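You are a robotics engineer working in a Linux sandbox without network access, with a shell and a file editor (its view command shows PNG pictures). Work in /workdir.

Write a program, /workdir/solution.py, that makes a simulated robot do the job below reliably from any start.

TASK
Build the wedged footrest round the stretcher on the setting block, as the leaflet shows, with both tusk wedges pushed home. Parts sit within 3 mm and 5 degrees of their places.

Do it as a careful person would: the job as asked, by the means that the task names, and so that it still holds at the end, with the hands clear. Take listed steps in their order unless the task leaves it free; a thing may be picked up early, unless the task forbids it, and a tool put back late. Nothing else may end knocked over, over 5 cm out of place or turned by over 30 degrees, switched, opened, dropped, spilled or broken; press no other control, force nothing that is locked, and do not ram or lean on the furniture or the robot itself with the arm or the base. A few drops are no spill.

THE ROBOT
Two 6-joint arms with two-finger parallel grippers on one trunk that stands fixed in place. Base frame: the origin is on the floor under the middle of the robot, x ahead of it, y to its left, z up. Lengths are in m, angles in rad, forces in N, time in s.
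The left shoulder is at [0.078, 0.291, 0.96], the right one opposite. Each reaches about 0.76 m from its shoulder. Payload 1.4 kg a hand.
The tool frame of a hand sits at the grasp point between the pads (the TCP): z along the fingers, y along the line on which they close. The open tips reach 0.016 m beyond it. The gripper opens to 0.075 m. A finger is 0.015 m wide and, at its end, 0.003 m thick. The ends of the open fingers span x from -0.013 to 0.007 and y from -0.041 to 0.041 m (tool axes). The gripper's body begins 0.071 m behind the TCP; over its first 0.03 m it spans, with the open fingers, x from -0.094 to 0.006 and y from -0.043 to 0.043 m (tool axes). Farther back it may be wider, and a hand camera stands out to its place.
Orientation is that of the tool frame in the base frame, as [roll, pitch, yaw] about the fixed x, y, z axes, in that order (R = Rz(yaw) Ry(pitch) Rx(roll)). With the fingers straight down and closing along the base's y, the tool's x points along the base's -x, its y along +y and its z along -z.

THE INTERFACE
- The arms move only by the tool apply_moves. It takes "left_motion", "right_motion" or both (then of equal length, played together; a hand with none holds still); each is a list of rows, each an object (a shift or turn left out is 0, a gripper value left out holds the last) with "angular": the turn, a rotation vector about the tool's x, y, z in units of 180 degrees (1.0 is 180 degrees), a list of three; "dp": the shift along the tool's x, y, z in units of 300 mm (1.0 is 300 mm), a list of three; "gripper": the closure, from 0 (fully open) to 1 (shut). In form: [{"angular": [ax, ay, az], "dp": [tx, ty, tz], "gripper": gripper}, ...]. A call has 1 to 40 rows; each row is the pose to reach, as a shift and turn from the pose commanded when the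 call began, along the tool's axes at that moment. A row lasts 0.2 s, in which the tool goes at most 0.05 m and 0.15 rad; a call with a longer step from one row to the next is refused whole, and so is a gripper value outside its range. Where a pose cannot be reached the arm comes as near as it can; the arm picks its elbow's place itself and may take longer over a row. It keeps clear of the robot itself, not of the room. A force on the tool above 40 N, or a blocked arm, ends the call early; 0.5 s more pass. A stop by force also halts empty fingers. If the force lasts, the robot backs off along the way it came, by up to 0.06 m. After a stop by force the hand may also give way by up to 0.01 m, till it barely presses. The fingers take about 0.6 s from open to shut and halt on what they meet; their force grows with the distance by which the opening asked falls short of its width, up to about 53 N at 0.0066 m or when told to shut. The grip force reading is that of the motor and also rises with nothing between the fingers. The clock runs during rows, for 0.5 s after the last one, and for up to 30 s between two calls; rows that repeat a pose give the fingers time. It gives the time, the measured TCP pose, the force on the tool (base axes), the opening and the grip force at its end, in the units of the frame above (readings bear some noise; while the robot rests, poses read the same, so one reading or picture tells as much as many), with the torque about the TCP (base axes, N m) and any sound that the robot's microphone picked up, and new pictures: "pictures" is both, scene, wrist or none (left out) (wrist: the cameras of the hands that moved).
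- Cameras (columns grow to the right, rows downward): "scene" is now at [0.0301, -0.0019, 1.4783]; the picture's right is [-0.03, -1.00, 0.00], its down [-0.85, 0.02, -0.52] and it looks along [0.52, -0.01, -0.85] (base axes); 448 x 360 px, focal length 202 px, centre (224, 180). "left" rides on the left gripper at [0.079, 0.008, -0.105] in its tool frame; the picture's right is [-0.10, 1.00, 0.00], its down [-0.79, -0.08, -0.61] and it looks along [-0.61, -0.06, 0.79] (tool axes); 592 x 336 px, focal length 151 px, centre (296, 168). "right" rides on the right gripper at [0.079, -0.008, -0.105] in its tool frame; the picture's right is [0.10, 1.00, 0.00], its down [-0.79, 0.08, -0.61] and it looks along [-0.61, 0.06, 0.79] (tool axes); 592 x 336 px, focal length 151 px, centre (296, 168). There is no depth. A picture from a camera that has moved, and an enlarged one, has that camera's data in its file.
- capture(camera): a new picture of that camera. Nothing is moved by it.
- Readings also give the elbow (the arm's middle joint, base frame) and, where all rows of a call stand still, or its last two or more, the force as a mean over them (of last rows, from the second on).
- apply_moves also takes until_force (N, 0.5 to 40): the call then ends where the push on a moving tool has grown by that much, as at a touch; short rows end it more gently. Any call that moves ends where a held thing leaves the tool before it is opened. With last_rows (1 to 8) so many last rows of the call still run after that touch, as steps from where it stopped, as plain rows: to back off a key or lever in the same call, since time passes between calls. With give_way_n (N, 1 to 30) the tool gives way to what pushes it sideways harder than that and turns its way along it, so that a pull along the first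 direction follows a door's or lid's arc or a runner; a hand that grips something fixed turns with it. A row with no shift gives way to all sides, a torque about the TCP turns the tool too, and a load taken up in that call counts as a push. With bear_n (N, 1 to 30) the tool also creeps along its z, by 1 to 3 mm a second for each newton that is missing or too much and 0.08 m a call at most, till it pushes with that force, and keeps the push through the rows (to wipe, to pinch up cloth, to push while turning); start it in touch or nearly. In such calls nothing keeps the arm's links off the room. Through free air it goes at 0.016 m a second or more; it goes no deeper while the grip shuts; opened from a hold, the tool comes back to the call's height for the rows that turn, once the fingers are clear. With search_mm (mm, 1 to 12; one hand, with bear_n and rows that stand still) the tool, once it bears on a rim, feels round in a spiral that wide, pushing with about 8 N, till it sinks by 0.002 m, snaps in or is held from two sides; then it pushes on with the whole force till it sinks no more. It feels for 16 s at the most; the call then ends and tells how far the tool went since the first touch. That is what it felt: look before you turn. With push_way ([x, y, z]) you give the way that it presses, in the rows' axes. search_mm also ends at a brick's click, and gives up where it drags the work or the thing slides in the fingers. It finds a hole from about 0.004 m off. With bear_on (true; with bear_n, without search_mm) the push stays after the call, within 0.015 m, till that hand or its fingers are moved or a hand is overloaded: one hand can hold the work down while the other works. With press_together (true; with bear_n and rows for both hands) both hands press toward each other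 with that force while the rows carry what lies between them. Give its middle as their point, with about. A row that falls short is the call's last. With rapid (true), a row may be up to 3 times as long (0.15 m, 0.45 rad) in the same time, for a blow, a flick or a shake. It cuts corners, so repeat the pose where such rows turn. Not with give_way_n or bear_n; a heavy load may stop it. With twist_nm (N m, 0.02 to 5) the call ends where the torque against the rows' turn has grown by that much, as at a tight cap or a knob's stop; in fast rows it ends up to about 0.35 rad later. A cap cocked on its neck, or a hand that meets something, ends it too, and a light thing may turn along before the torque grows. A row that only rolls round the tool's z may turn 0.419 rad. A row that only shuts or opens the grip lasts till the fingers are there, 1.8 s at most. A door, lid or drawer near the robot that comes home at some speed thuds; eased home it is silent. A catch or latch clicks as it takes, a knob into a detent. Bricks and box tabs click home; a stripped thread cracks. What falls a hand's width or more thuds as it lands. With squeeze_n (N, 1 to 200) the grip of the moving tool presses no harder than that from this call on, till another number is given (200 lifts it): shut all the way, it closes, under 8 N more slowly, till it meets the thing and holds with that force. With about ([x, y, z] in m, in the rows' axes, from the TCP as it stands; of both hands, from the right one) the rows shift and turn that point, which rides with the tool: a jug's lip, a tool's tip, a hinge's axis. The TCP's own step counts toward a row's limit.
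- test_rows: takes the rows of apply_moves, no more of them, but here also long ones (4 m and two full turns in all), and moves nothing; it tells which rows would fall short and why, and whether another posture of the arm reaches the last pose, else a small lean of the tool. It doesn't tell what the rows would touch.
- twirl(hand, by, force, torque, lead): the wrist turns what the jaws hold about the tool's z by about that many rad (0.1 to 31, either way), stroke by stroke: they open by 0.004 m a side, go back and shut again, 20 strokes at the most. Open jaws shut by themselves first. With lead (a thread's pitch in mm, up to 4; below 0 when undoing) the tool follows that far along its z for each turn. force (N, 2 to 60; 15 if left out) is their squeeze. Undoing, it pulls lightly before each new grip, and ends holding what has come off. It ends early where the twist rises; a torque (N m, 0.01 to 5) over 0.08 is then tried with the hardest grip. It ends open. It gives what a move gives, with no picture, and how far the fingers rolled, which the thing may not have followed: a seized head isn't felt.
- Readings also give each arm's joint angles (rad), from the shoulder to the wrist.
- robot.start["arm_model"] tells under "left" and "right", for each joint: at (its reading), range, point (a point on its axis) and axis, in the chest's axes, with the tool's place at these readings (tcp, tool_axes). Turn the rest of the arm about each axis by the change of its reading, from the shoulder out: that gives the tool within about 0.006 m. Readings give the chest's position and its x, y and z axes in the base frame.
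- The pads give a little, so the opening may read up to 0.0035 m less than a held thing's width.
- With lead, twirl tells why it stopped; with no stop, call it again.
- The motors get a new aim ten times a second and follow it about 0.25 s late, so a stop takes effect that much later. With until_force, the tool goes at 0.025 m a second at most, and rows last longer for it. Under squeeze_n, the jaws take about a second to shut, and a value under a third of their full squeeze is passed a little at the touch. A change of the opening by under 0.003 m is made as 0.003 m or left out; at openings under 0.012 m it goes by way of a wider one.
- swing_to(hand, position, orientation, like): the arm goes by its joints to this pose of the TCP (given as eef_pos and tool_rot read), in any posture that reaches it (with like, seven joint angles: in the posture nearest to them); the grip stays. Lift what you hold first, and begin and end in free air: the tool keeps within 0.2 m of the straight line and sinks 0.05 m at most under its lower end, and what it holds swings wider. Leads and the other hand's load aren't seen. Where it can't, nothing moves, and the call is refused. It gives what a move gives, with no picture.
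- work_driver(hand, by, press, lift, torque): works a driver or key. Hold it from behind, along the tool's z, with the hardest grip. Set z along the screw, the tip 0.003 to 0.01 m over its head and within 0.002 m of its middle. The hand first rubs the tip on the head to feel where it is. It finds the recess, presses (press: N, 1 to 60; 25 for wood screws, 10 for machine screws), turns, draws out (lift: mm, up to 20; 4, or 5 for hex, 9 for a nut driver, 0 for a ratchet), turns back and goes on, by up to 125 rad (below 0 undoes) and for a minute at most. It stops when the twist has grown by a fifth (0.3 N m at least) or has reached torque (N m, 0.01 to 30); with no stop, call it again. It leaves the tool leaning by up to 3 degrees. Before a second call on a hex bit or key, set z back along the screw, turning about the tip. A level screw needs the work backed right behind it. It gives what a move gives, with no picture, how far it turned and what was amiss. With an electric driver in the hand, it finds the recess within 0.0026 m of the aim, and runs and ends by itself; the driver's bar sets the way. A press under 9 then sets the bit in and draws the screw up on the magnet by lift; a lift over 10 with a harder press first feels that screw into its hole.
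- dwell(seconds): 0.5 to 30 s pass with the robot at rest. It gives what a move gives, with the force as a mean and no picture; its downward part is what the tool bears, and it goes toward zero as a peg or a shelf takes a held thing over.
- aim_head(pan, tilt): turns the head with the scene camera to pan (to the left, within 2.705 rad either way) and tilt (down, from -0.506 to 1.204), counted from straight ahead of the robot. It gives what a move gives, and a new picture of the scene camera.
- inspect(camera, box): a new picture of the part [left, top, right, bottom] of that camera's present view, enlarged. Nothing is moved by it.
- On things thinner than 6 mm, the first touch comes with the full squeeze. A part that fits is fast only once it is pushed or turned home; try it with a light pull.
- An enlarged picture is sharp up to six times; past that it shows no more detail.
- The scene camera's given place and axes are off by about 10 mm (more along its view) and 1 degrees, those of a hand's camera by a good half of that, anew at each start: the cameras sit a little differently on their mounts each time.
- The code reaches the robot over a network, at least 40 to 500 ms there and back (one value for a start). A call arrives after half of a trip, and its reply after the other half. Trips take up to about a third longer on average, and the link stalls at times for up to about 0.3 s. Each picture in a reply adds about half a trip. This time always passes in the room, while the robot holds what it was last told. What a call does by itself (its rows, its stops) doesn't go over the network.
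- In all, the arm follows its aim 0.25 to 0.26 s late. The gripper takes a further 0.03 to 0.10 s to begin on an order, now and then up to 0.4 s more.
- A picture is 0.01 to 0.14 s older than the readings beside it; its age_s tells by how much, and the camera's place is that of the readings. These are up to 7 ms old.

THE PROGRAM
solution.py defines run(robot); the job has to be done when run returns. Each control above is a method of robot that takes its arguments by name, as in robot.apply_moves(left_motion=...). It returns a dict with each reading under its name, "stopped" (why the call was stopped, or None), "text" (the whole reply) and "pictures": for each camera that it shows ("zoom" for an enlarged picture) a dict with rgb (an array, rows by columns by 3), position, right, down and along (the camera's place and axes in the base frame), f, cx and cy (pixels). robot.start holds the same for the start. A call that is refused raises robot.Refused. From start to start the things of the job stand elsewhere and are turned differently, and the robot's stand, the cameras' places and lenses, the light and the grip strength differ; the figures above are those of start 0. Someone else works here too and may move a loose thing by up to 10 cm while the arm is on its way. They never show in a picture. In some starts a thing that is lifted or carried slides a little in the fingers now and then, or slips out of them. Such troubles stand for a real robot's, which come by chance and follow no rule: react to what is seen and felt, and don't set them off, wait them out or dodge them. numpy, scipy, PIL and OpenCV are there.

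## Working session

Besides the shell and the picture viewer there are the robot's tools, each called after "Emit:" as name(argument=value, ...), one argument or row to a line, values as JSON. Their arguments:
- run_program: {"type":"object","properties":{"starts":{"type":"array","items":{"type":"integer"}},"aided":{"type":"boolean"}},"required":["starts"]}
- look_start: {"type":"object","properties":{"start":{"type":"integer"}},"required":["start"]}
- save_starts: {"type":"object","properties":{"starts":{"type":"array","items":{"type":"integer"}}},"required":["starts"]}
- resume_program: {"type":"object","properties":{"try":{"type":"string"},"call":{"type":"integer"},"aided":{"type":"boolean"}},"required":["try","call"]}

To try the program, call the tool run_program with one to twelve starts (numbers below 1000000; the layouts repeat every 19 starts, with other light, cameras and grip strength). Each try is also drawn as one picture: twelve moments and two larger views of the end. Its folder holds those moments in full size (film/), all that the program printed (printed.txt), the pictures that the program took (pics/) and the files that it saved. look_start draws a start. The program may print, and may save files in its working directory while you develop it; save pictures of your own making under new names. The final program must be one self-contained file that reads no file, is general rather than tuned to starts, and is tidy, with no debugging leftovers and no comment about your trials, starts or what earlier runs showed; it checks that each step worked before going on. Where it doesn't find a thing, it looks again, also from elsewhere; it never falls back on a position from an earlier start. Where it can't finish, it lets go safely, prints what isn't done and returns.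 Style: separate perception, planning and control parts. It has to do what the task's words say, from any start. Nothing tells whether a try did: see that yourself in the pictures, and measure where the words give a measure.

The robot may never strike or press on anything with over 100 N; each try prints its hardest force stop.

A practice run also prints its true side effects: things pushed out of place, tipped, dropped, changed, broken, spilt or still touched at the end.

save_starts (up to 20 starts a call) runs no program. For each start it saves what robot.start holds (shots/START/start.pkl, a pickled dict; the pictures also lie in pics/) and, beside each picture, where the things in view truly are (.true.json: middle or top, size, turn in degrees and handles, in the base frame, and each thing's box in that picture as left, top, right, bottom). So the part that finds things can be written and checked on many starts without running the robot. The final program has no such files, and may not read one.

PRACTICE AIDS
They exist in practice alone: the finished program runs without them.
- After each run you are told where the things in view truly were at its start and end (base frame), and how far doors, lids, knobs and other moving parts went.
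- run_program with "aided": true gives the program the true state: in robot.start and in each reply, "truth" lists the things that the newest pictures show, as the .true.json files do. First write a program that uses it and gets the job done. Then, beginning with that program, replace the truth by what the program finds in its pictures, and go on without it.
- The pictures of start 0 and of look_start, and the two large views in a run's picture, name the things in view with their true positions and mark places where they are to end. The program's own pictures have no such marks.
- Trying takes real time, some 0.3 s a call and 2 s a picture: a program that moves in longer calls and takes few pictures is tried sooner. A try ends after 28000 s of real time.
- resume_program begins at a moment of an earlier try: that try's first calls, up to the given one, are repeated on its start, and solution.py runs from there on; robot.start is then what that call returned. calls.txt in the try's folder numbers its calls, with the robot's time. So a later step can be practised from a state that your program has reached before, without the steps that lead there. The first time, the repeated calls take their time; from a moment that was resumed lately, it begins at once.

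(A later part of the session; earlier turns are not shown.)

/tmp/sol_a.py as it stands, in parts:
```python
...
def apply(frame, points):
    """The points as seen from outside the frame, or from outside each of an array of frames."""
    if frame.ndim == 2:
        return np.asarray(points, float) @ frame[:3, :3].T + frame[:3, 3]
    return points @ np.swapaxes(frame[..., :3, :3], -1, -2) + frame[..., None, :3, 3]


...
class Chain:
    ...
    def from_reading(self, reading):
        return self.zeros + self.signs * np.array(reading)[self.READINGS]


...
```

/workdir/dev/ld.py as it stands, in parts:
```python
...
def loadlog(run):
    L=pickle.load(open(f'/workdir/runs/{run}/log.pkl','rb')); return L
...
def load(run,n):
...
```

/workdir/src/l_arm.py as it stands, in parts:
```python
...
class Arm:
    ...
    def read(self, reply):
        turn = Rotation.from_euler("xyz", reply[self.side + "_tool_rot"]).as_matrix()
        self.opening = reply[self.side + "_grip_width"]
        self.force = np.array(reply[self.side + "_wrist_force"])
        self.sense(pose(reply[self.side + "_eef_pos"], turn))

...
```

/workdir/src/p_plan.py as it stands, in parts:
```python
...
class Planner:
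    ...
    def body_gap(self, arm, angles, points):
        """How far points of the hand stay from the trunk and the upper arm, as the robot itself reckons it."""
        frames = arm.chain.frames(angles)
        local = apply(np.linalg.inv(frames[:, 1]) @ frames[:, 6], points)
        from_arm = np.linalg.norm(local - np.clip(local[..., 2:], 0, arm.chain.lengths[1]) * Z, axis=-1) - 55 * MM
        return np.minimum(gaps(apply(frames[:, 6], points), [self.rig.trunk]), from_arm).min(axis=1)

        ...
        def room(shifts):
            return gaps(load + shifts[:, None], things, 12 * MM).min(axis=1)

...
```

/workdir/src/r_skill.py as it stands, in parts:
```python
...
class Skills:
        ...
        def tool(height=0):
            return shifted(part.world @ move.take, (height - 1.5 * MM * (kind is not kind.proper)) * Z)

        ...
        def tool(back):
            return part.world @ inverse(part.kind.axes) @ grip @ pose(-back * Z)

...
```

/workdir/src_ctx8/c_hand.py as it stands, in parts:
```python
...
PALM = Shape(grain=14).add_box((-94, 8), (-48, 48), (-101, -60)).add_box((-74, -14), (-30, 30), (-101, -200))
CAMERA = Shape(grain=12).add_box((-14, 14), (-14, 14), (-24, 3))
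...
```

```bash
cd /workdir; cat > dev/t44.py <<'E'
exec(open('/workdir/dev/ld.py').read())
import sys
run='030_start135'
L=loadlog(run)
for n in (316,319,320,341):
    e=L[n]; print(n,e['name'],{k:(len(v) if isinstance(v,list) else v) for k,v in e['kw'].items()}); print(e['r']['text'][:900])
J=load(run,313)
arm=J.rig.arms[1]
for n in (319,320):
    q=arm.chain.from_reading(L[n]['r']['right_joint angles']); print(q, arm.chain.room(q), arm.chain.ranges.T)
    hand=apply(arm.camera.local, CAMERA.skin)
    print('body gap',J.planner.body_gap(arm,q[None],hand), 'palm',J.planner.body_gap(arm,q[None],PALM.skin), apply(arm.chain.tool(q),hand).min(axis=0),apply(arm.chain.tool(q),hand).max(axis=0))
E
python3 dev/t44.py; grep -n -i trunk src/c_hand.py; cat src/c_hand.py; head -c 6000 runs/030_start135/dbg.txt | cut -c1-200 | grep -E 'found|plan|>>|shift'
```

```text
316 apply_moves {'right_motion': 8}
clock: 646.8
left_eef_pos: [0.1519, 0.5513, 0.999]
left_tool_rot: [-3.14, 0.003, -2.1]
left_wrist_force: [0.1, -0.9, 0.8]
left_wrist_torque: [-0.01, 0.0, 0.01]
left_grip_width: 0.0193
left_grasp_force: 0.1
left_joint angles: [-1.197, 0.147, 0.0, 1.592, 1.4, 1.567, -0.155]
left_elbow: [0.0812, 0.3549, 1.221]
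right_eef_pos: [0.2899, 0.071, 0.8153]
right_tool_rot: [3.135, 0.51, -2.606]
right_wrist_force: [-0.6, -0.3, 1.2]
right_wrist_torque: [0.0, 0.01, 0.0]
right_grip_width: 0.0224
right_grasp_force: 0.1
right_joint angles: [1.063, 0.538, 0.0, 1.855, 0.297, 1.812, 0.469]
right_elbow: [0.1351, -0.1641, 1.187]
right joints allow a turn about the tool's z of: [1.571, -2.618]
chest position: [-0.0001, -0.0001, 0.9601]
chest axes: [[1.0, 0.0, 0.0], [0.0, 1.0, 0.0], [0.0, 0.0, 1.0]]
head pan, tilt: [0.0, 1.052]
319 apply_moves {'right_motion': 3}
clock: 650.3
left_eef_pos: [0.1519, 0.5513, 0.999]
left_tool_rot: [-3.14, 0.003, -2.1]
left_wrist_force: [-0.4, -0.2, 0.6]
left_wrist_torque: [0.04, -0.02, -0.01]
left_grip_width: 0.0193
left_grasp_force: 0.1
left_joint angles: [-1.197, 0.147, 0.0, 1.592, 1.4, 1.567, -0.155]
left_elbow: [0.0812, 0.3549, 1.221]
right_eef_pos: [0.29, 0.0714, 0.8076]
right_tool_rot: [3.134, 0.505, -2.607]
right_wrist_force: [1.4, 2.4, 0.2]
right_wrist_torque: [-0.04, 0.04, -0.03]
right_grip_width: 0.0224
right_grasp_force: 0.0
right_joint angles: [1.063, 0.559, 0.0, 1.857, 0.279, 1.812, 0.471]
right_elbow: [0.138, -0.16, 1.1838]
right joints allow a turn about the tool's z of: [1.571, -2.269]
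chest position: [-0.0001, -0.0001, 0.9601]
chest axes: [[1.0, 0.0, 0.0], [0.0, 1.0, 0.0], [0.0, 0.0, 1.0]]
head pan, tilt: [0.0, 1.052]
320 apply_moves {'right_motion': 10}
clock: 651.4
left_eef_pos: [0.1519, 0.5513, 0.999]
left_tool_rot: [-3.14, 0.003, -2.1]
left_wrist_force: [-0.3, -0.3, -0.8]
left_wrist_torque: [0.0, 0.01, 0.02]
left_grip_width: 0.0193
left_grasp_force: 0.1
left_joint angles: [-1.197, 0.147, 0.0, 1.592, 1.4, 1.567, -0.155]
left_elbow: [0.0812, 0.3549, 1.221]
right_eef_pos: [0.2891, 0.0703, 0.8028]
right_tool_rot: [-3.141, 0.499, -2.606]
right_wrist_force: [0.5, 0.9, 0.9]
right_wrist_torque: [-0.03, 0.06, 0.04]
right_grip_width: 0.0224
right_grasp_force: 0.0
right_joint angles: [1.065, 0.569, 0.0, 1.857, 0.274, 1.815, 0.473]
right_elbow: [0.1388, -0.1579, 1.1821]
right hand out of reach, approached as far as the arm can: row 1 (row 1: the arm would meet the robot's body; short by 0.004 m and 0.0 rad)
right joints allow a turn about the tool's z of: [0.0, -2.094]
chest position: [-0.0001, -0.0001, 0.9601]
chest axes: [[1.0, 0.0, 0.0], [0.0
341 apply_moves {'right_motion': 10}
clock: 685.7
left_eef_pos: [0.1518, 0.5512, 0.9991]
left_tool_rot: [-3.14, 0.003, -2.1]
left_wrist_force: [0.2, 0.3, 0.1]
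left_wrist_torque: [0.01, -0.02, 0.02]
left_grip_width: 0.0193
left_grasp_force: 0.1
left_joint angles: [-1.197, 0.147, 0.0, 1.592, 1.4, 1.569, -0.155]
left_elbow: [0.0809, 0.354, 1.2208]
right_eef_pos: [0.2886, 0.0699, 0.8031]
right_tool_rot: [-3.131, 0.497, -2.597]
right_wrist_force: [-0.8, -0.1, 0.1]
right_wrist_torque: [-0.01, 0.01, 0.04]
right_grip_width: 0.0224
right_grasp_force: 0.0
right_joint angles: [1.066, 0.569, 0.0, 1.855, 0.283, 1.82, 0.469]
right_elbow: [0.138, -0.158, 1.1819]
right hand out of reach, approached as far as the arm can: row 1 (row 1: the arm would meet the robot's body; short by 0.004 m and 0.0 rad)
right joints allow a turn about the tool's z of: [0.0, -2.094]
chest position: [-0.0001, -0.0001, 0.9601]
chest axes: [[1.0, 0.0, 0.0], [0.0,
[1.063  0.5592 1.6164 0.5193 0.2412 0.471 ] 0.8082233953653826 [[-2.5831 -1.5357 -0.2056 -1.2956 -1.5359 -2.0595]
 [ 3.0194  2.0597  2.8138  1.7762  1.5359  2.0595]]
body gap [-0.0023] palm [0.04] [ 0.1697 -0.0239  0.8451] [0.2147 0.0201 0.8827]
[1.065  0.5692 1.6164 0.5143 0.2442 0.473 ] 0.8082233953653826 [[-2.5831 -1.5357 -0.2056 -1.2956 -1.5359 -2.0595]
 [ 3.0194  2.0597  2.8138  1.7762  1.5359  2.0595]]
body gap [-0.0029] palm [0.04] [ 0.1691 -0.0236  0.8417] [0.2141 0.0205 0.8794]
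23:TRUNK = Shape(grain=100).add_box((-100, 70), (-240, 240), (700, 1550))
24:TRUNK.add_solid([(x, y, z) for x, z in ((-100, 700), (172, 700), (172, 859), (154, 877), (-100, 877)) for y in (-450, 450)])


def finger_shape(side):
    """A finger in the tool's axes, its pad at y = 0; its outline serves to find how the camera sits."""
    shape, flip = Shape(grain=6), np.array([1, side, 1])
    shape.add_edge(flip * (6.8, 2.0, 11), flip * (7.45, 5.6, -11), X, X)
    shape.add_edge(flip * (8.1, 6.2, -16), flip * (8.5, 18.65, -46), X, X)
    shape.add_edge(flip * (-8.0, -0.15, 14), flip * (-38, 1.05, -20), -side * Y, -side * Y)
    shape.add_edge(flip * (5.8, 0, 15.2), flip * (-4.5, 0, 15.7), -side * Y, -side * Y)
    waist = [(7.4, 1, -14), (7.4, 5.8, -14), (-35, 1, -14), (-35, 5.8, -14)]
    shape.add_solid(flip * np.array([(6, 0.2, 16), (-5.5, 0.2, 16), (6, 2, 16), (-5.5, 2, 16), *waist]))
    shape.grain = 10 * MM
    shape.add_solid(flip * np.array([*waist, (8.5, 3, -54), (8.5, 22, -54), (-84, 3, -54), (-84, 22, -54)]))
    return shape.add_box((-94, 9), (0, side * 25), (-54, -71))


FINGERS = {side: finger_shape(side) for side in (1, -1)}
PALM = Shape(grain=14).add_box((-94, 8), (-48, 48), (-101, -60)).add_box((-74, -14), (-30, 30), (-101, -200))
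CAMERA = Shape(grain=12).add_box((-14, 14), (-14, 14), (-24, 3))
UPPER_ARM = Shape(grain=30).add_box((-42, 42), (-42, 42), (-20, 300))
FOREARM = Shape(grain=25).add_box((-45, 45), (-35, 35), (0, 280))
WRIST = Shape(grain=20).add_box((-50, 50), (-38, 38), (-30, 108))
TRUNK = Shape(grain=100).add_box((-100, 70), (-240, 240), (700, 1550))
TRUNK.add_solid([(x, y, z) for x, z in ((-100, 700), (172, 700), (172, 859), (154, 877), (-100, 877)) for y in (-450, 450)])
[25] >> seek tread
[30] found s(400,105,-89) p(298,96,-77) l(451,-73,82) r(347,-163,9) t(391,523,5) l(293,311,97) r(483,-226,180) t(391,524,5)
[30] >> shift tread 
[30] >> shift tread 
[30] >> shift tread 
[30] >> shift tread 
[30] >> shift peg holder 
[41] >> deliver 
[41] >> stand left 
[55] plan leg [293. 311. 800.] ('left', array([ 0.,  1., 46.]), 'tilt', 10, 'yaw', 7, 1, 'lean', 0, 1, 'drop', 0) (0.1s)
[65] >> thread_leg left 
[65] >> stand left  stretcher
```

```bash
cd /workdir; head -n 22 runs/030_start135/dbg.txt | cut -c1-260; ls runs/030_start135/film | head; cat runs/030_start135/printed.txt | tail -5; python3 - <<'E'
import pickle
L=pickle.load(open('/workdir/runs/030_start135/log.pkl','rb'))
for t in L[0]['r']['truth']: print({k:v for k,v in t.items() if k!='box'})
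E
```

```text
mount left [-5.4  3.6  1.8 -0.8 -0.2 -0.1]
mount right [-8.5 -5.   4.3  0.3 -0.6  0.4]
[15] map None
[17] look l hand[-12.4  10.2   3.3  -1.2   3.4   3.8] str:0.96/37 peg:1.00/44 tre:1.00/64 leg:0.99/80 |   (2.3s)
[19] look l hand[-0.9  0.5  0.3 -0.5  0.1 -0.3] str:1.00/93 peg:1.00/58 leg:0.91/90 rai:1.00/88 tre:1.00/107 leg:0.87/151 rai:0.97/53 wed:1.00/13 |   (1.7s)
[22] look r hand[-0.5  2.8  5.5 -0.7 -1.4 -0.6] peg:0.93/12 rai:0.97/53 rai:0.99/45 |   (1.6s)
[24] look r hand[-2.9  0.8  0.7  0.3  0.1  0.7] str:1.00/93 peg:0.98/95 leg:0.90/42 rai:1.00/80 tre:1.00/38 leg:0.97/39 rai:0.94/37 peg:1.00/8 peg:1.00/6 wed:0.95/26 wed:0.95/15 |   (1.2s)
[25] >> seek tread
[25] contest tread 9 [442.68   0.99] kind 0 [390. 523. 751.] tilt 0 (1s)
[28] look l hand[-2.1 -3.1  0.3 -0.2 -0.4 -0. ] tre:1.00/94 leg:0.96/19 |   (1.2s)
[30] contest tread 1 [825.37   1.  ] kind 0 [391. 524. 749.] tilt 0 (1s)
   sought tread tumbled False None [[315, 370, 749, -1.0, 0], [399, 516, 749, 4.0, 0]]
[30] found s(400,105,-89) p(298,96,-77) l(451,-73,82) r(347,-163,9) t(391,523,5) l(293,311,97) r(483,-226,180) t(391,524,5)
[30] >> shift tread 
[30] >> shift tread 
[30] >> shift tread 
[30] >> shift tread 
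[30] >> shift peg holder 
[32] look l hand[ 1.3  0.5 -2.2  0.5  0.  -0.1] str:1.00/126 peg:1.00/90 leg:0.91/36 rai:0.98/49 rai:0.93/13 peg:1.00/6 peg:1.00/7 peg:1.00/9 peg:1.00/8 wed:1.00/16 |   (1.4s)
[33]   move l err[ 1.  -0.3  2.9 -0.3 -0.4  0.1] lag[-0.6  0.2 -1.7  0.2  0.2 -0.1]
[34] look l hand[ 0.8  0.4 -0.2  0.1 -0.1 -0. ] str:1.00/62 peg:1.00/95 peg:0.93/12 peg:1.00/12 peg:1.00/11 peg:1.00/11 wed:1.00/7 |   (1.4s)
[35]   move l err[ 0.6  1.1  0.5  0.1 -0.2  0.2] lag[-0.9 -0.5 -2.   0.1  0.4 -0.2]
00_0s.png
01_50s.png
02_95s.png
03_125s.png
04_156s.png
05_199s.png
06_265s.png
07_328s.png
08_405s.png
09_504s.png
{'name': 'leg board', 'centre': [0.297, 0.305, 0.8], 'size': [0.02, 0.136, 0.12], 'yaw': -84.0, 'tilt': 0, 'foot_top_z': [0.74, 0.86]}
{'name': 'tusk wedge', 'centre': [0.276, 0.199, 0.777], 'size': [0.016, 0.012, 0.064], 'yaw': -78.0, 'tilt': 0, 'foot_top_z': [0.745, 0.809]}
{'name': 'notched rail', 'centre': [0.343, -0.167, 0.756], 'size': [0.26, 0.012, 0.032], 'yaw': 8.0, 'tilt': 0, 'foot_top_z': [0.74, 0.772]}
{'name': 'tread board', 'centre': [0.315, 0.37, 0.749], 'size': [0.28, 0.058, 0.018], 'yaw': -1.0, 'tilt': 0, 'foot_top_z': [0.74, 0.758]}
{'name': 'leg board', 'centre': [0.448, -0.079, 0.8], 'size': [0.02, 0.136, 0.12], 'yaw': -99.0, 'tilt': 0, 'foot_top_z': [0.74, 0.86]}
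{'name': 'tusk wedge', 'centre': [0.321, -0.02, 0.777], 'size': [0.016, 0.012, 0.064], 'yaw': -78.0, 'tilt': 0, 'foot_top_z': [0.745, 0.809]}
{'name': 'notched rail', 'centre': [0.477, -0.232, 0.756], 'size': [0.26, 0.012, 0.032], 'yaw': -1.0, 'tilt': 0, 'foot_top_z': [0.74, 0.772]}
{'name': 'tread board', 'centre': [0.399, 0.516, 0.749], 'size': [0.28, 0.058, 0.018], 'yaw': 4.0, 'tilt': 0, 'foot_top_z': [0.74, 0.758]}
{'name': 'walnut peg', 'centre': [0.285, 0.157, 0.766], 'size': [0.01, 0.01, 0.04], 'yaw': -78.0, 'tilt': 0, 'foot_top_z': [0.746, 0.786]}
{'name': 'walnut peg', 'centre': [0.294, 0.114, 0.766], 'size': [0.01, 0.01, 0.04], 'yaw': -78.0, 'tilt': 0, 'foot_top_z': [0.746, 0.786]}
{'name': 'walnut peg', 'centre': [0.303, 0.071, 0.766], 'size': [0.01, 0.01, 0.04], 'yaw': -78.0, 'tilt': 0, 'foot_top_z': [0.746, 0.786]}
{'name': 'walnut peg', 'centre': [0.312, 0.028, 0.766], 'size': [0.01, 0.01, 0.04], 'yaw': -78.0, 'tilt': 0, 'foot_top_z': [0.746, 0.786]}
{'name': 'tenoned stretcher', 'centre': [0.401, 0.1, 0.799], 'size': [0.284, 0.056, 0.018], 'yaw': -90.0, 'tilt': 0, 'foot_top_z': [0.79, 0.808]}
{'name': 'star knob', 'centre': [0.296, -0.46, 0.752], 'size': [0.04, 0.035, 0.025], 'yaw': 90.0, 'tilt': 0, 'foot_top_z': [0.74, 0.765]}
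{'name': 'peg holder', 'centre': [0.298, 0.092, 0.749], 'size': [0.27, 0.048, 0.018], 'yaw': -78.0, 'tilt': 0, 'foot_top_z': [0.74, 0.758]}
{'name': 'star knob', 'centre': [0.376, -0.46, 0.752], 'size': [0.04, 0.035, 0.025], 'yaw': 90.0, 'tilt': 0, 'foot_top_z': [0.74, 0.765]}
```

```bash
cd /workdir; cat src/e_survey.py
```

```text
# ======================================================================================
# Perception: a map of the table
# ======================================================================================

NOWHERE = pose(-100 * Z)
BENCH_HALF_WIDTH = 0.58


class TableMap:
    """The table as from straight above, put together from a whole view and enlarged tiles of it."""

    CELL = 3 * MM
    XS, YS = np.arange(0.09, 0.9, CELL), np.arange(-0.8, 0.75, CELL)

    def __init__(self, whole, tiles):
        self.whole, self.tiles = whole, tiles
        self.layers, self.gains, self.bare = {}, [1.0], None
        for tile in tiles:
            (first, _), (second, inside) = (self.project(view, TABLE) for view in (whole, tile))
            self.gains.append(np.median(first[inside] / second[inside], axis=0) if inside.any() else 1.0)
        self.table_colour, self.plain = self.find_table()
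        self.top = cv2.fillConvexPoly(np.zeros_like(self.plain), cv2.convexHull(cv2.findNonZero(self.plain)), 1) > 0

    def points(self, height):
        return np.stack(np.broadcast_arrays(self.XS[:, None], self.YS, height), axis=-1)

    def cells(self, points):
        """Column and row in the map."""
        return (np.asarray(points)[..., 1::-1] - (self.YS[0], self.XS[0])) / self.CELL

    def project(self, view, height):
        pixels, depth = view.project(self.points(height))
        return view.sample(view.rgb, pixels).astype(np.float32) + 5, view.contains(pixels, depth, 0)

    def colours(self, height):
        if height not in self.layers:
            self.layers[height] = np.zeros((len(self.XS), len(self.YS), 3), np.float32)
            for view, gain in zip([self.whole, *self.tiles], self.gains):
                colours, inside = self.project(view, height)
                self.layers[height][inside] = (colours * gain)[inside]
            for screen in self.whole.screens:
                hidden = hidden_by(screen, self.whole.camera.world[:3, 3], self.points(height).reshape(-1, 3), 2 * MM)
                self.layers[height][hidden.reshape(inside.shape)] = 0
        return self.layers[height]

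    def find_table(self):
        """The table's colour, which changes smoothly with the light, and the cells in which it shows."""
        tone = np.log(cv2.GaussianBlur(self.colours(TABLE), (0, 0), 1) + 1)
        x, y, _ = np.moveaxis(self.points(TABLE), -1, 0)
        terms = np.stack([x ** 0, x, y], axis=-1)
        middle = (np.abs(x - 0.5) < 0.17) & (np.abs(y) < 0.45) & (tone.min(axis=2) > 1)
        plain = middle & (tone.sum(axis=2) < np.percentile(tone.sum(axis=2)[middle], 60))
        for _ in range(3):
            smooth = terms @ np.linalg.lstsq(terms[plain][::7], tone[plain][::7], rcond=None)[0]
            off = tone - smooth
            alike = (np.abs(off.mean(axis=2) + 0.05) < 0.25) & (np.abs(off[..., 0] - off[..., 2]) < 0.12)
            alike = cv2.morphologyEx(alike.astype(np.uint8), cv2.MORPH_OPEN, np.ones((5, 5)))
            labels = cv2.connectedComponents(alike, connectivity=4)[1]
            plain = np.isin(labels, labels[middle & (labels > 0)])
        return np.exp(smooth), plain.astype(np.uint8)

    def wood(self, height, walnut=False):
        """From 0 to 1: how much each cell looks like wood.

        Pine is paler than the table or, in shade, yellower. Walnut is redder, and no paler.
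        """
        off = np.log((self.colours(height) + 1) / self.table_colour)
        if walnut:
            return np.clip(np.minimum((off @ (1, -1.5, 0.5) - 0.05) / 0.07, (0.3 - off.mean(axis=2)) / 0.2), 0, 1)
        return np.clip(np.maximum((off.mean(axis=2) - 0.17) / 0.15, (off @ (0.5, 0.5, -1) - 0.07) / 0.1), 0, 1)

    def covered(self, things, height):
        """The cells in which these things show."""
        mask, eye = np.zeros((len(self.XS), len(self.YS)), np.uint8), self.whole.camera.world[:3, 3]
        for thing in things:
            sights = apply(thing.world, thing.shape.skin) - eye
            points = eye + sights * ((height - eye[2]) / np.minimum(sights[:, 2:], -0.05))
            cv2.fillConvexPoly(mask, cv2.convexHull(np.round(self.cells(points)).astype(np.int32)), 1)
        return mask > 0

    def mark_bare(self, parts):
        """For each cell, how far it is from where the table isn't seen to be bare. The parts don't count."""
        free = self.plain | cv2.dilate(self.covered(parts, TABLE).astype(np.uint8), np.ones((11, 11)))
        free = cv2.morphologyEx(free, cv2.MORPH_CLOSE, np.ones((5, 5))) * self.top
        self.bare = cv2.distanceTransform(np.pad(free[1:-1, 1:-1], 1), cv2.DIST_L2, 3) * self.CELL

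    def evidence(self, heights, known, walnut):
        """For each cell, whether unknown wood fills it between the heights: 1 if so, 0 if not, a half if that doesn't show."""
        return np.min([np.where(self.covered(known, height) | ~self.colours(height).any(axis=2), 0.5 - 0.4 * walnut,
                                self.wood(height, walnut)) for height in heights], axis=0)

    def find_leaflets(self):
        """The leaflets, as wedges that rise backward from the near edges of the large white patches."""
        ratio = self.colours(TABLE) / self.table_colour
        white = ((ratio[..., 2] > 1.45) & (ratio[..., 2] > 1.17 * ratio[..., 0])).astype(np.uint8)
        white = cv2.morphologyEx(white, cv2.MORPH_OPEN, np.ones((2, 2)))
        white = cv2.morphologyEx(white * (self.XS[:, None] > 0.4), cv2.MORPH_CLOSE, np.ones((7, 7)))
        found = []
        for outline in cv2.findContours(white, cv2.RETR_EXTERNAL, cv2.CHAIN_APPROX_SIMPLE)[0]:
            if cv2.contourArea(outline) * self.CELL ** 2 > 0.015:
                hull = cv2.approxPolyDP(cv2.convexHull(outline), 3, True)[:, 0, ::-1] * self.CELL + (self.XS[0], self.YS[0])
                edges = [(start, end) for start, end in zip(hull, np.roll(hull, 1, axis=0)) if abs(unit(end - start)[1]) > 0.7]
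                start, end = max(edges, key=lambda edge: abs(edge[1][1] - edge[0][1]) - (edge[0][0] + edge[1][0]))
                half = np.linalg.norm(end - start) / 2 / MM + 20
                profile = ((0, 0), (95, 275), (200, 275), (200, 0))
                shape = Shape(grain=100).add_solid([(x, y, z) for x, z in profile for y in (-half, half)])
                yaw = wrapped(np.arctan2(*(end - start)[::-1]) - np.pi / 2, np.pi)
                found.append(Frame(upright((*(start + end) / 2, TABLE), yaw), shape, name="leaflet"))
        return found


def likely_places(maps, kind, rest, known, count, strict):
    """The likeliest poses for a part that lies as in the rest pose: wood inside its outline and none round it.

    In a strict search only what shows of the top counts, which brings out half hidden parts.
    """
    table, corners = maps[0], apply(rest, kind.shape.box_corners())
    half, (low, high) = corners[:, :2].max(axis=0), (corners[:, 2].min(), corners[:, 2].max())
    walnut = kind.proper in IN_HOLDER
    masks = [thing for thing in known if not walnut or thing.name in (PEG.name, WEDGE.name, "leaflet")]
    layers = [each.evidence([high] if strict else [low + 0.3 * (high - low), high], masks, walnut) for each in maps]
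    wood = np.where((np.min(layers, axis=0) < 0.5) & (not walnut), np.min(layers, axis=0), np.max(layers, axis=0))
    taken = gaps(table.points((low + high) / 2), masks, 5 * MM) < -2 * MM
    wood = np.where(table.top, wood, 0.3).astype(np.float32)
    around, within = np.maximum(wood - 0.5 * strict, 0), np.where(taken, -1, wood - 0.5 * strict)
    span = np.arange(-int(np.hypot(*half) / table.CELL) - 5, int(np.hypot(*half) / table.CELL) + 6) * table.CELL
    best, best_yaw = np.full(wood.shape, -1.0), np.zeros(wood.shape)
    for yaw in np.linspace(0, np.pi, int(np.pi * half.max() / (4 * MM)) + 1, endpoint=False):
        local = np.stack(np.broadcast_arrays(span[:, None], span), axis=-1) @ rotation(yaw * Z)[:2, :2]
        beyond = np.abs(local) - half
        inside, band = beyond.max(axis=2) < 0, np.abs(beyond.max(axis=2) - 7 * MM) < 4 * MM
        ends = band & (beyond[..., np.argmin(half)] < 3 * MM)
        score = (cv2.filter2D(within, -1, np.float32(inside / inside.sum()))
                 - cv2.filter2D(around, -1, np.float32(0.75 * band / band.sum() + 0.25 * ends / ends.sum())))
        best, best_yaw = np.maximum(best, score), np.where(score > best, yaw, best_yaw)
    for stretcher in (thing for thing in known if thing.name == STRETCHER.name):
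        best[:, np.abs(table.YS - stretcher.world[1, 3]) > BENCH_HALF_WIDTH] = -1
    found = []
    while len(found) < count and best.max() > (0.03 if strict else 0.08 if walnut else 0.2):
        row, column = np.unravel_index(np.argmax(best), best.shape)
        found.append(upright((table.XS[row], table.YS[column], 0), best_yaw[row, column]) @ rest)
        reach = (max(int(0.25 * half.max() / table.CELL), 5), 5)
        cv2.ellipse(best, (int(column), int(row)), reach[::1 if half[0] > half[1] else -1],
                    90 - best_yaw[row, column] / DEG, 0, 360, -1, -1)
    return found


def find_parts(maps, missing, everything):
    """Look on the maps for the missing parts, the clearest first: each find helps to tell the rest apart.

    What rides on a part is looked for along with it. Those that are not found are left NOWHERE.
    """
    missing, table = list(missing), maps[-1]
    rounds = ((6, False, 1, 0.9), (10, True, 1.5, 0.88), (16, False, 2, 0.85), (20, True, 2, 0.82), (36, False, 2, 0.8))
    for count, strict, width, least in rounds:
        known = [thing for thing in everything if not any(thing.rides_on(part) for part in missing)]
        trials = []
        for part in {part.kind: part for part in missing}.values():
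            group = [thing for thing in everything if thing.rides_on(part)]
            shifts, turns = (5 * width ** 1.5, 5 * width, 3), (0.5, 0.5, width * 0.35 / np.ptp(part.shape.skin))
            for place in likely_places(maps, part.kind, pose(part.kind.lies_at * Z), known, count, strict):
                for half_turns in range(1 + (len(group) > 1)):
                    part.local = turned_about(place, place[:3, 3], half_turns * np.pi * Z)
                    fit = Fit(table.tiles, group, {part: spread(shifts, turns, place[:3, :3])}, known)
                    share, points = fit.explore([part], 600).refine((5, 3)).support()
                    trials.append((share * min(1, points / 60), part.kind, part.local))
        for share, kind, place in sorted(trials, key=lambda trial: -trial[0]):
            part = next((part for part in missing if part.kind is kind), None)
            filling = apply(place, np.vstack([kind.shape.skin, kind.shape.skin / 2]))
            if part and share > least and gaps(filling, known).min() > -4 * MM:
                sight = place[:3, 3] - table.whole.camera.world[:3, 3]
                part.local = upright(place[:3, 3] + sight * (kind.lies_at - place[2, 3]) / sight[2], yaw_of(place))
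                missing.remove(part)
                known += [thing for thing in everything if thing.rides_on(part)]
    for part in missing:
        part.local = NOWHERE


def guesses_for(maps, proper, known):
    """Kinds and poses in which a part may have come to rest any way up, on the table or on other things."""
    eye, guesses = maps[-1].whole.camera.world[:3, 3], []
    for kind, lift in itertools.product([proper, *proper.fallen], (0, 18 * MM)):
        for place in likely_places(maps, kind, pose((kind.lies_at + lift) * Z), known, 2, False):
            sight = unit(place[:3, 3] - eye)
            before = shifted(place, -0.17 * sight)
            landed = shifted(before, free_fall(apply(before, kind.shape.skin[::3]), known, sight))
            for spot, half_turns in itertools.product((place, landed), (0, 1)):
                guess = Part(kind, turned_about(spot, spot[:3, 3], half_turns * np.pi * Z))
                if not any(other is kind and guess.is_near(earlier, 7 * MM) for other, earlier in guesses):
                    guesses.append((kind, guess.local))
    return guesses


def contest(views, part, guesses, things):
    """Fit the part to the views from each guess and leave it at the best. Returns that fit's merit and share."""
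    group, trials = [thing for thing in things if thing.rides_on(part)], [(0, 0, part.kind, NOWHERE)]
    for kind, place in guesses:
        part.become(kind)
        part.local = place
        fit = Fit(views, group, {part: any_way(part, 6)}, things, 3).explore([part], 800).refine((6, 4, 3))
        trials.append((fit.merit(), fit.support()[0], kind, part.local))
    merit, share, kind, place = max(trials, key=lambda trial: trial[0])
    part.become(kind)
    part.local = place
    return merit, share
```

View /workdir/runs/030_start135/map_0015.jpg

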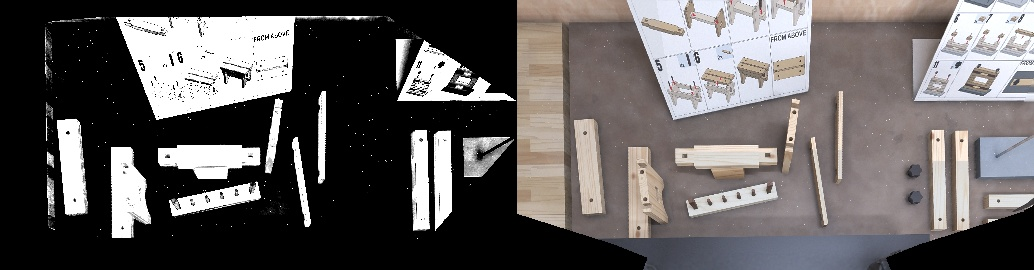

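```bash
cd /workdir; cat src/d_fit.py
```

```text
# ======================================================================================
# Perception: fitting shapes to the edges in pictures
# ======================================================================================

class Frame:
    """A pose that may ride on another frame and may carry a shape."""

    def __init__(self, local, shape=None, parent=None, name=""):
        self.local, self.shape, self.parent, self.name = np.array(local, float), shape, parent, name

    @property
    def world(self):
        return self.local if self.parent is None else self.parent.world @ self.local

    def attach(self, parent):
        """Ride on another frame from now on, staying where it is."""
        world = self.world
        self.parent, self.local = parent, world if parent is None else inverse(parent.world) @ world

    @contextlib.contextmanager
    def imagined(self, local, parent):
        kept, self.local, self.parent = (self.local, self.parent), local, parent
        yield
        self.local, self.parent = kept

    def rides_on(self, other):
        return self is other or (self.parent is not None and self.parent.rides_on(other))


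class Part(Frame):
    """It is doubted if it may not be where it is thought to be, and tumbled if it rests in no orderly way."""

    def __init__(self, kind, local, parent=None):
        super().__init__(local, kind.shape, parent, kind.name)
        self.kind, self.doubted, self.tumbled = kind, False, False

    def become(self, kind):
        """Take on the axes of another way to lie, staying where it is."""
        self.local = self.local @ inverse(self.kind.axes) @ kind.axes
        self.kind, self.shape = kind, kind.shape

    def is_near(self, place, tolerance):
        corners = self.shape.box_corners()
        offsets = apply(place @ self.kind.symmetries, corners) - apply(self.world, corners)
        return np.linalg.norm(offsets, axis=2).max(axis=1).min() < tolerance


def spread(shift, turn, axes=np.eye(3), about=(0, 0, 0)):
    """A frame's uncertainty, as columns of steps: mm along and degrees about the given axes."""
    shifts, turns = axes * np.broadcast_to(shift, 3) * MM, axes * np.broadcast_to(turn, 3) * DEG
    columns = np.block([[shifts, np.cross(about, turns.T).T], [np.zeros((3, 3)), turns]])
    return columns[:, np.abs(columns).sum(axis=0) > 0]


def any_way(part, shift):
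    """The spread of a part that may be off in every way, by so many mm at its ends. A peg's spin doesn't show."""
    half = (part.shape.high - part.shape.low) / 2
    turns = np.minimum(shift * MM / np.sqrt(half @ half - half ** 2) / DEG, 2 * shift)
    return spread(shift, turns * (1 - np.abs(part.kind.axes[2, :3]) * (part.kind.proper is PEG)), part.local[:3, :3])


def hidden_by(thing, eye, points, margin=-0.4 * MM):
    """Which of the points the thing's solids hide from the eye."""
    back = inverse(thing.world)
    eye, points = apply(back, eye), apply(back, points)
    hidden = np.zeros(len(points), bool)
    low, high = np.minimum(points.min(axis=0), eye), np.maximum(points.max(axis=0), eye)
    if np.any((low > thing.shape.high + 2 * MM) | (high < thing.shape.low - 2 * MM)):
        return hidden
    for planes in thing.shape.solids:
        at_eye = planes[:, :3] @ eye + planes[:, 3] - margin
        slope = points @ planes[:, :3].T + planes[:, 3] - margin - at_eye
        crossing = -at_eye / np.where(np.abs(slope) < 1e-12, 1e-12, slope)
        enters = np.where(slope < 0, crossing, 0).max(axis=1)
        leaves = np.where(slope >= 0, crossing, 1).min(axis=1)
        hidden |= np.maximum(enters, 0) < np.minimum(leaves, 1)
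    return hidden


def gaps(points, things, far=40 * MM):
    """About how far each point is from the nearest of the things, up to far."""
    flat = points.reshape(-1, 3)
    result = np.full(len(flat), far)
    low, high = flat.min(axis=0) - far, flat.max(axis=0) + far
    for thing in things:
        world = thing.world
        corners = apply(world, thing.shape.box_corners())
        if np.any((corners.min(axis=0) > high) | (corners.max(axis=0) < low)):
            continue
        local = apply(inverse(world), flat)
        near = np.flatnonzero(np.all((local > thing.shape.low - far) & (local < thing.shape.high + far), axis=1))
        for planes in thing.shape.solids if len(near) else ():
            result[near] = np.minimum(result[near], (local[near] @ planes[:, :3].T + planes[:, 3]).max(axis=1))
    return result.reshape(points.shape[:-1])


def free_fall(points, things, way=-Z):
    """The shift along the way after which the points first meet the table or one of the things."""
    shifts = np.outer(np.arange(0, 0.4, 1.5 * MM), way)
    points = points + shifts[:, None]
    return shifts[np.argmax(np.minimum(gaps(points, things, 2 * MM), points[..., 2] - TABLE).min(axis=1) < 0)]


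def camera_pose(picture):
    return pose(picture["position"], squared(np.array([picture["right"], picture["down"], picture["along"]]).T))


class View:
    """A picture with the frame of the camera that took it."""

    BINS, FINEST = 8, 0.25 * MM

    def __init__(self, picture, camera, screens=()):
        self.rgb = np.ascontiguousarray(picture["rgb"][..., :3], np.uint8)
        self.focal, self.centre = picture["f"], np.array([picture["cx"], picture["cy"]]) - 0.5
        self.camera, self.screens = camera, list(screens)
        self.size = np.array(self.rgb.shape[1::-1])
        self.tone = cv2.GaussianBlur(np.log(self.rgb.astype(np.float32) + 25), (0, 0), 0.7)
        self.edge_maps = {}

    def project(self, points):
        seen = apply(inverse(self.camera.world), points)
        depth = seen[..., 2]
        return self.centre + self.focal * seen[..., :2] / np.maximum(depth, 1e-3)[..., None], depth

    def coarseness(self, depth):
        """How many pixels count as one: close by, they are finer than the shapes are known."""
        return np.maximum(1, self.focal * self.FINEST / np.maximum(depth, 0.01))

    def contains(self, pixels, depth, border=3):
        return (depth > 0.02) & np.all((pixels > border) & (pixels < self.size - 1 - border), axis=-1)

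    def sample(self, image, pixels):
        pixels = np.asarray(pixels, np.float32)
        return cv2.remap(image, pixels[..., 0], pixels[..., 1], cv2.INTER_LINEAR, borderMode=cv2.BORDER_REPLICATE)

    def edge_map(self, reach):
        """For each direction, how near each pixel lies to a sharp edge that runs that way."""
        if reach not in self.edge_maps:
            along_u, along_v = (cv2.Sobel(self.tone, -1, *order, scale=1 / 8) for order in ((1, 0), (0, 1)))
            uu, vv, uv = (along_u ** 2).sum(2), (along_v ** 2).sum(2), (along_u * along_v).sum(2)
            strength = np.sqrt(uu + vv)
            strength = strength ** 2 / (strength ** 2 + 0.06 ** 2)
            norm = np.hypot(uu - vv, 2 * uv) + 1e-9
            maps = []
            for angle in np.arange(self.BINS) * 2 * np.pi / self.BINS:
                match = (np.cos(angle) * (uu - vv) + np.sin(angle) * 2 * uv) / norm
                sharp = (strength * np.maximum(match, 0) ** 4).astype(np.float32)
                wide = cv2.dilate(sharp, np.ones((2 * (reach // 2) + 1,) * 2, np.uint8))
                maps.append(cv2.GaussianBlur(wide, (0, 0), max(0.6, reach / 2)))
            self.edge_maps[reach] = np.uint8(255 * np.array(maps))
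        return self.edge_maps[reach]

    def edges_of(self, thing, others, pitch):
        """The thing's edge points that show here, about pitch pixels apart, as rows of Shape.samples."""
        world, eye = thing.world, self.camera.world[:3, 3]
        samples = thing.shape.samples
        sight = unit(apply(inverse(world), eye) - samples[:, :3])
        facing = np.c_[(sight * samples[:, 6:9]).sum(1), (sight * samples[:, 9:12]).sum(1)]
        shown = np.where(samples[:, 12] == OUTLINE_ONLY, facing.prod(axis=1) < 0, facing.max(axis=1) > 0.06)
        shown &= (samples[:, 12] != RIM) | (facing[:, 0] > 0.15)
        samples = samples[shown]
        points = apply(world, samples[:, :3])
        pixels, depth = self.project(points)
        ahead, _ = self.project(points + samples[:, 3:6] @ world[:3, :3].T * Shape.SPACING)
        length = np.linalg.norm(ahead - pixels, axis=1) * self.contains(pixels, depth)
        length *= np.where(samples[:, 12] == RIM, 2, 1) / self.coarseness(depth)
        count = np.floor(np.cumsum(length) / pitch)
        chosen = np.diff(count, prepend=0) > 0
        samples, points = samples[chosen], points[chosen]
        for other in [*others, *self.screens]:
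            if len(points) and other.shape is not None:
                margin = 1.0 * MM if other in self.screens and other is not thing else -0.4 * MM
                clear = ~hidden_by(other, eye, points, margin)
                samples, points = samples[clear], points[clear]
        return samples


class Edges:
    """Some edge points of one thing in one view, and the picture's edges found near them."""

    def __init__(self, view, thing, samples):
        self.view, self.thing, self.samples = view, thing, samples
        self.locate()

    def locate(self):
        world = self.thing.world
        self.points = apply(world, self.samples[:, :3])
        self.pixels, self.depth = self.view.project(self.points)
        camera = self.view.camera.world[:3, :3]
        ratio = (self.pixels - self.view.centre) / self.view.focal
        scale = self.view.focal / np.maximum(self.depth, 0.01)
        self.gain = (camera.T[None, :2] - ratio[:, :, None] * camera[:, 2]) * scale[:, None, None]
        along = unit(np.einsum("nij,nj->ni", self.gain, self.samples[:, 3:6] @ world[:3, :3].T))
        self.across = np.c_[-along[:, 1], along[:, 0]]

    def jacobian(self, unknowns):
        """How the pixels move with each unknown."""
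        blocks = []
        for frame, columns in unknowns.items():
            sign = int(self.thing.rides_on(frame)) - int(self.view.camera.rides_on(frame))
            if not sign:
                blocks.append(np.zeros((len(self.points), 2, columns.shape[1])))
                continue
            axes = np.eye(3) if frame.parent is None else frame.parent.world[:3, :3]
            lever = np.cross((self.points - frame.world[:3, 3])[:, None], self.gain)
            blocks.append(sign * (self.gain @ axes @ columns[:3] + lever @ axes @ columns[3:]))
        return np.concatenate(blocks, axis=2)

    def scores(self, unknowns, steps, reach, thinning):
        """How near the points come to edges of their own direction, after each of the steps."""
        gain = self.jacobian(unknowns)[::thinning].astype(np.float32)
        pixels = self.pixels[::thinning, :, None] + gain @ steps.T.astype(np.float32) + 0.5
        u, v = (np.clip(pixels[:, axis], 0, self.view.size[axis] - 1).astype(int) for axis in (0, 1))
        angle = np.arctan2(self.across[::thinning, 1], self.across[::thinning, 0])
        bins = np.round(angle / np.pi * View.BINS).astype(int) % View.BINS
        return self.view.edge_map(reach)[bins[:, None], v, u] / np.float32(255)

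    def search(self, reach, count=3):
        """Find the strongest steps in tone across each edge point, within reach pixels."""
        offsets, coarse = np.arange(-reach - 2, reach + 3), self.view.coarseness(self.depth)[:, None]
        line = self.pixels[:, None] + offsets[:, None] * (coarse * self.across)[:, None]
        along = (coarse * np.c_[self.across[:, 1], -self.across[:, 0]])[:, None]
        tone = sum(self.view.sample(self.view.tone, line + side * along) for side in (-1.5, 0, 1.5)) / 3
        slope = (tone[:, 2:] - tone[:, :-2]) / 2
        strength = np.linalg.norm(slope, axis=2)
        inward = np.einsum("nij,nj->ni", self.gain, self.samples[:, 9:12] @ self.thing.world[:3, :3].T)
        darker = slope.sum(axis=2) * np.sign((inward * self.across).sum(axis=1))[:, None] < 0
        strength *= np.where((self.samples[:, 12:] == RIM) & ~darker, 0.3, 1)
        before, middle, after = strength[:, :-2], strength[:, 1:-1], strength[:, 2:]
        peaks = np.where((middle >= before) & (middle > after), middle, 0)
        best = np.argsort(-peaks, axis=1)[:, :count]
        pick = lambda table: np.take_along_axis(table, best, axis=1)
        fine = 0.5 * (pick(after) - pick(before)) / np.maximum(2 * pick(middle) - pick(before) - pick(after), 1e-6)
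        self.normal = self.across / coarse
        self.found = best - reach + np.clip(fine, -0.5, 0.5) + (self.pixels * self.normal).sum(axis=1)[:, None]
        self.trust = pick(peaks) ** 2 / (pick(peaks) ** 2 + 0.04 ** 2)

    def misses(self, width):
        """For each point: how far off the matching edge lies, and the weight of that match."""
        offsets = self.found - (self.pixels * self.normal).sum(axis=1)[:, None]
        weights = self.trust * np.exp(-0.5 * (offsets / width) ** 2)
        total = weights.sum(axis=1)
        return (weights * offsets).sum(axis=1) / (total + 1e-9), total / (total + 0.25)


class Fit:
    """Moves the unknown frames, each within its spread, until the things' edges lie on the pictures' edges."""

    PIXEL_NOISE = 1.5
    REACHES = (32, 24, 16, 12, 9, 6, 4, 3, 2)

    def __init__(self, views, things, unknowns, others=(), pitch=6):
        self.views, self.things, self.unknowns, self.pitch = views, list(things), unknowns, pitch
        self.others = self.things + [other for other in others if other not in self.things]
        self.starts = {frame: frame.local.copy() for frame in unknowns}
        self.state = np.zeros(sum(columns.shape[1] for columns in unknowns.values()))
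        self.covariance = np.eye(len(self.state))
        self.edges = []

    def part_of(self, frame):
        first = 0
        for other, columns in self.unknowns.items():
            if other is frame:
                return slice(first, first + columns.shape[1])
            first += columns.shape[1]

    def set(self, state):
        self.state = state
        for frame, columns in self.unknowns.items():
            frame.local = stepped(self.starts[frame], columns @ state[self.part_of(frame)])

    def undo(self):
        self.set(np.zeros_like(self.state))

    def gather(self, pitch, things):
        pairs = ((view, thing, view.edges_of(thing, self.others, pitch)) for view in self.views for thing in things)
        self.edges = [Edges(*pair) for pair in pairs if len(pair[2])]
        return bool(self.edges)

    def explore(self, frames, count=1500):
        """A wide search for these frames: draw many poses, keep those that meet most edges, and narrow down."""
        random, indices = np.random.default_rng(0), np.arange(len(self.state))
        active = np.concatenate([indices[self.part_of(frame)] for frame in frames])
        unknowns = {frame: self.unknowns[frame] for frame in frames}
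        things = [thing for thing in self.things if any(thing.rides_on(frame) != view.camera.rides_on(frame)
                                                        for frame in frames for view in self.views)]
        if not self.gather(self.pitch * 1.5, things):
            return self
        wander = np.median(np.concatenate([np.linalg.norm(edges.jacobian(unknowns), axis=(1, 2))
                                           for edges in self.edges]))
        scatter = 1.2 * np.eye(len(active))
        for reach in (reach for reach in self.REACHES if reach < 1.3 * wander):
            thinning = max(1, sum(len(edges.samples) for edges in self.edges) // 350)
            steps = random.standard_normal((count, len(active))) @ scatter.T
            steps[0] = 0
            scores = np.vstack([edges.scores(unknowns, steps, reach, thinning) for edges in self.edges])
            score = scores.mean(axis=0) - 0.004 * ((self.state[active] + steps) ** 2).sum(axis=1)
            best = steps[np.argsort(-score)[:count // 50]]
            scatter = np.linalg.cholesky(1.5 * np.atleast_2d(np.cov(best.T)) + 0.02 * scatter @ scatter.T)
            self.set(self.state + np.eye(len(indices))[:, active] @ best[:3].mean(axis=0))
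            if not self.gather(self.pitch * 1.5, things):
                break
        return self

    def refine(self, reaches=(8, 4, 3)):
        for reach in reaches:
            if not self.gather(self.pitch, self.things):
                break
            for edges in self.edges:
                edges.search(reach)
            for width in np.geomspace(reach / 2, max(0.9, reach / 5), 4):
                normal, pull = np.eye(len(self.state)), -self.state
                for edges in self.edges:
                    gain = np.einsum("ni,nik->nk", edges.normal, edges.jacobian(self.unknowns))
                    offsets, weights = edges.misses(width)
                    weighted = gain.T * weights / max(self.PIXEL_NOISE, width) ** 2
                    normal, pull = normal + weighted @ gain, pull + weighted @ offsets
                self.covariance = np.linalg.inv(normal)
                self.set(self.state + self.covariance @ pull)
                for edges in self.edges:
                    edges.locate()
        return self

    def support(self, thing=None):
        """The share of edge points that lie on a picture's edge, and how many points there are.

        The few edges across a long thing count for more than the many along it.
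        """
        chosen = [edges for edges in self.edges if thing in (None, edges.thing)]
        if not chosen:
            return 0.0, 0
        met = np.concatenate([edges.misses(1.2)[1] for edges in chosen]) > 0.45
        ways = np.concatenate([np.abs(edges.samples[:, 3:6]).argmax(axis=1) for edges in chosen])
        return float(np.average(met, weights=np.bincount(ways)[ways] ** -0.6)), len(met)

    def merit(self, thing=None):
        """About how many more edge points lie on a picture's edge than don't."""
        share, points = self.support(thing)
        return (2 * share - 1) * points
```

```bash
cd /workdir; python3 - <<'E'
import pickle,glob,re
for f in sorted(glob.glob('/workdir/runs/0[12]*_start*/log.pkl'))[-40:]+glob.glob('/workdir/runs/030_start135/log.pkl'):
    try: L=pickle.load(open(f,'rb'))
    except Exception as e: continue
    for n,e in enumerate(L):
        t=e['r'].get('text','')
        if 'out of reach' in t:
            print(f.split('/')[-2],n,{k:(len(v) if isinstance(v,list) else v) for k,v in e['kw'].items()},[l[:260] for l in t.split('\n') if 'out of reach' in l])
E
```

```text
030_start135 278 {'right_motion': 10} ["right hand out of reach, approached as far as the arm can: row 1 (row 1: the arm would meet the robot's body; short by 0.003 m and 0.0 rad)"]
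030_start135 299 {'right_motion': 10} ["right hand out of reach, approached as far as the arm can: row 1 (row 1: the arm would meet the robot's body; short by 0.004 m and 0.0 rad)"]
030_start135 320 {'right_motion': 10} ["right hand out of reach, approached as far as the arm can: row 1 (row 1: the arm would meet the robot's body; short by 0.004 m and 0.0 rad)"]
030_start135 341 {'right_motion': 10} ["right hand out of reach, approached as far as the arm can: row 1 (row 1: the arm would meet the robot's body; short by 0.004 m and 0.0 rad)"]
030_start135 362 {'right_motion': 10} ["right hand out of reach, approached as far as the arm can: row 1 (row 1: the arm would meet the robot's body; short by 0.004 m and 0.0 rad)"]
030_start135 383 {'right_motion': 11} ["right hand out of reach, approached as far as the arm can: row 1 (row 1: the arm would meet the robot's body; short by 0.004 m and 0.0 rad)"]
```

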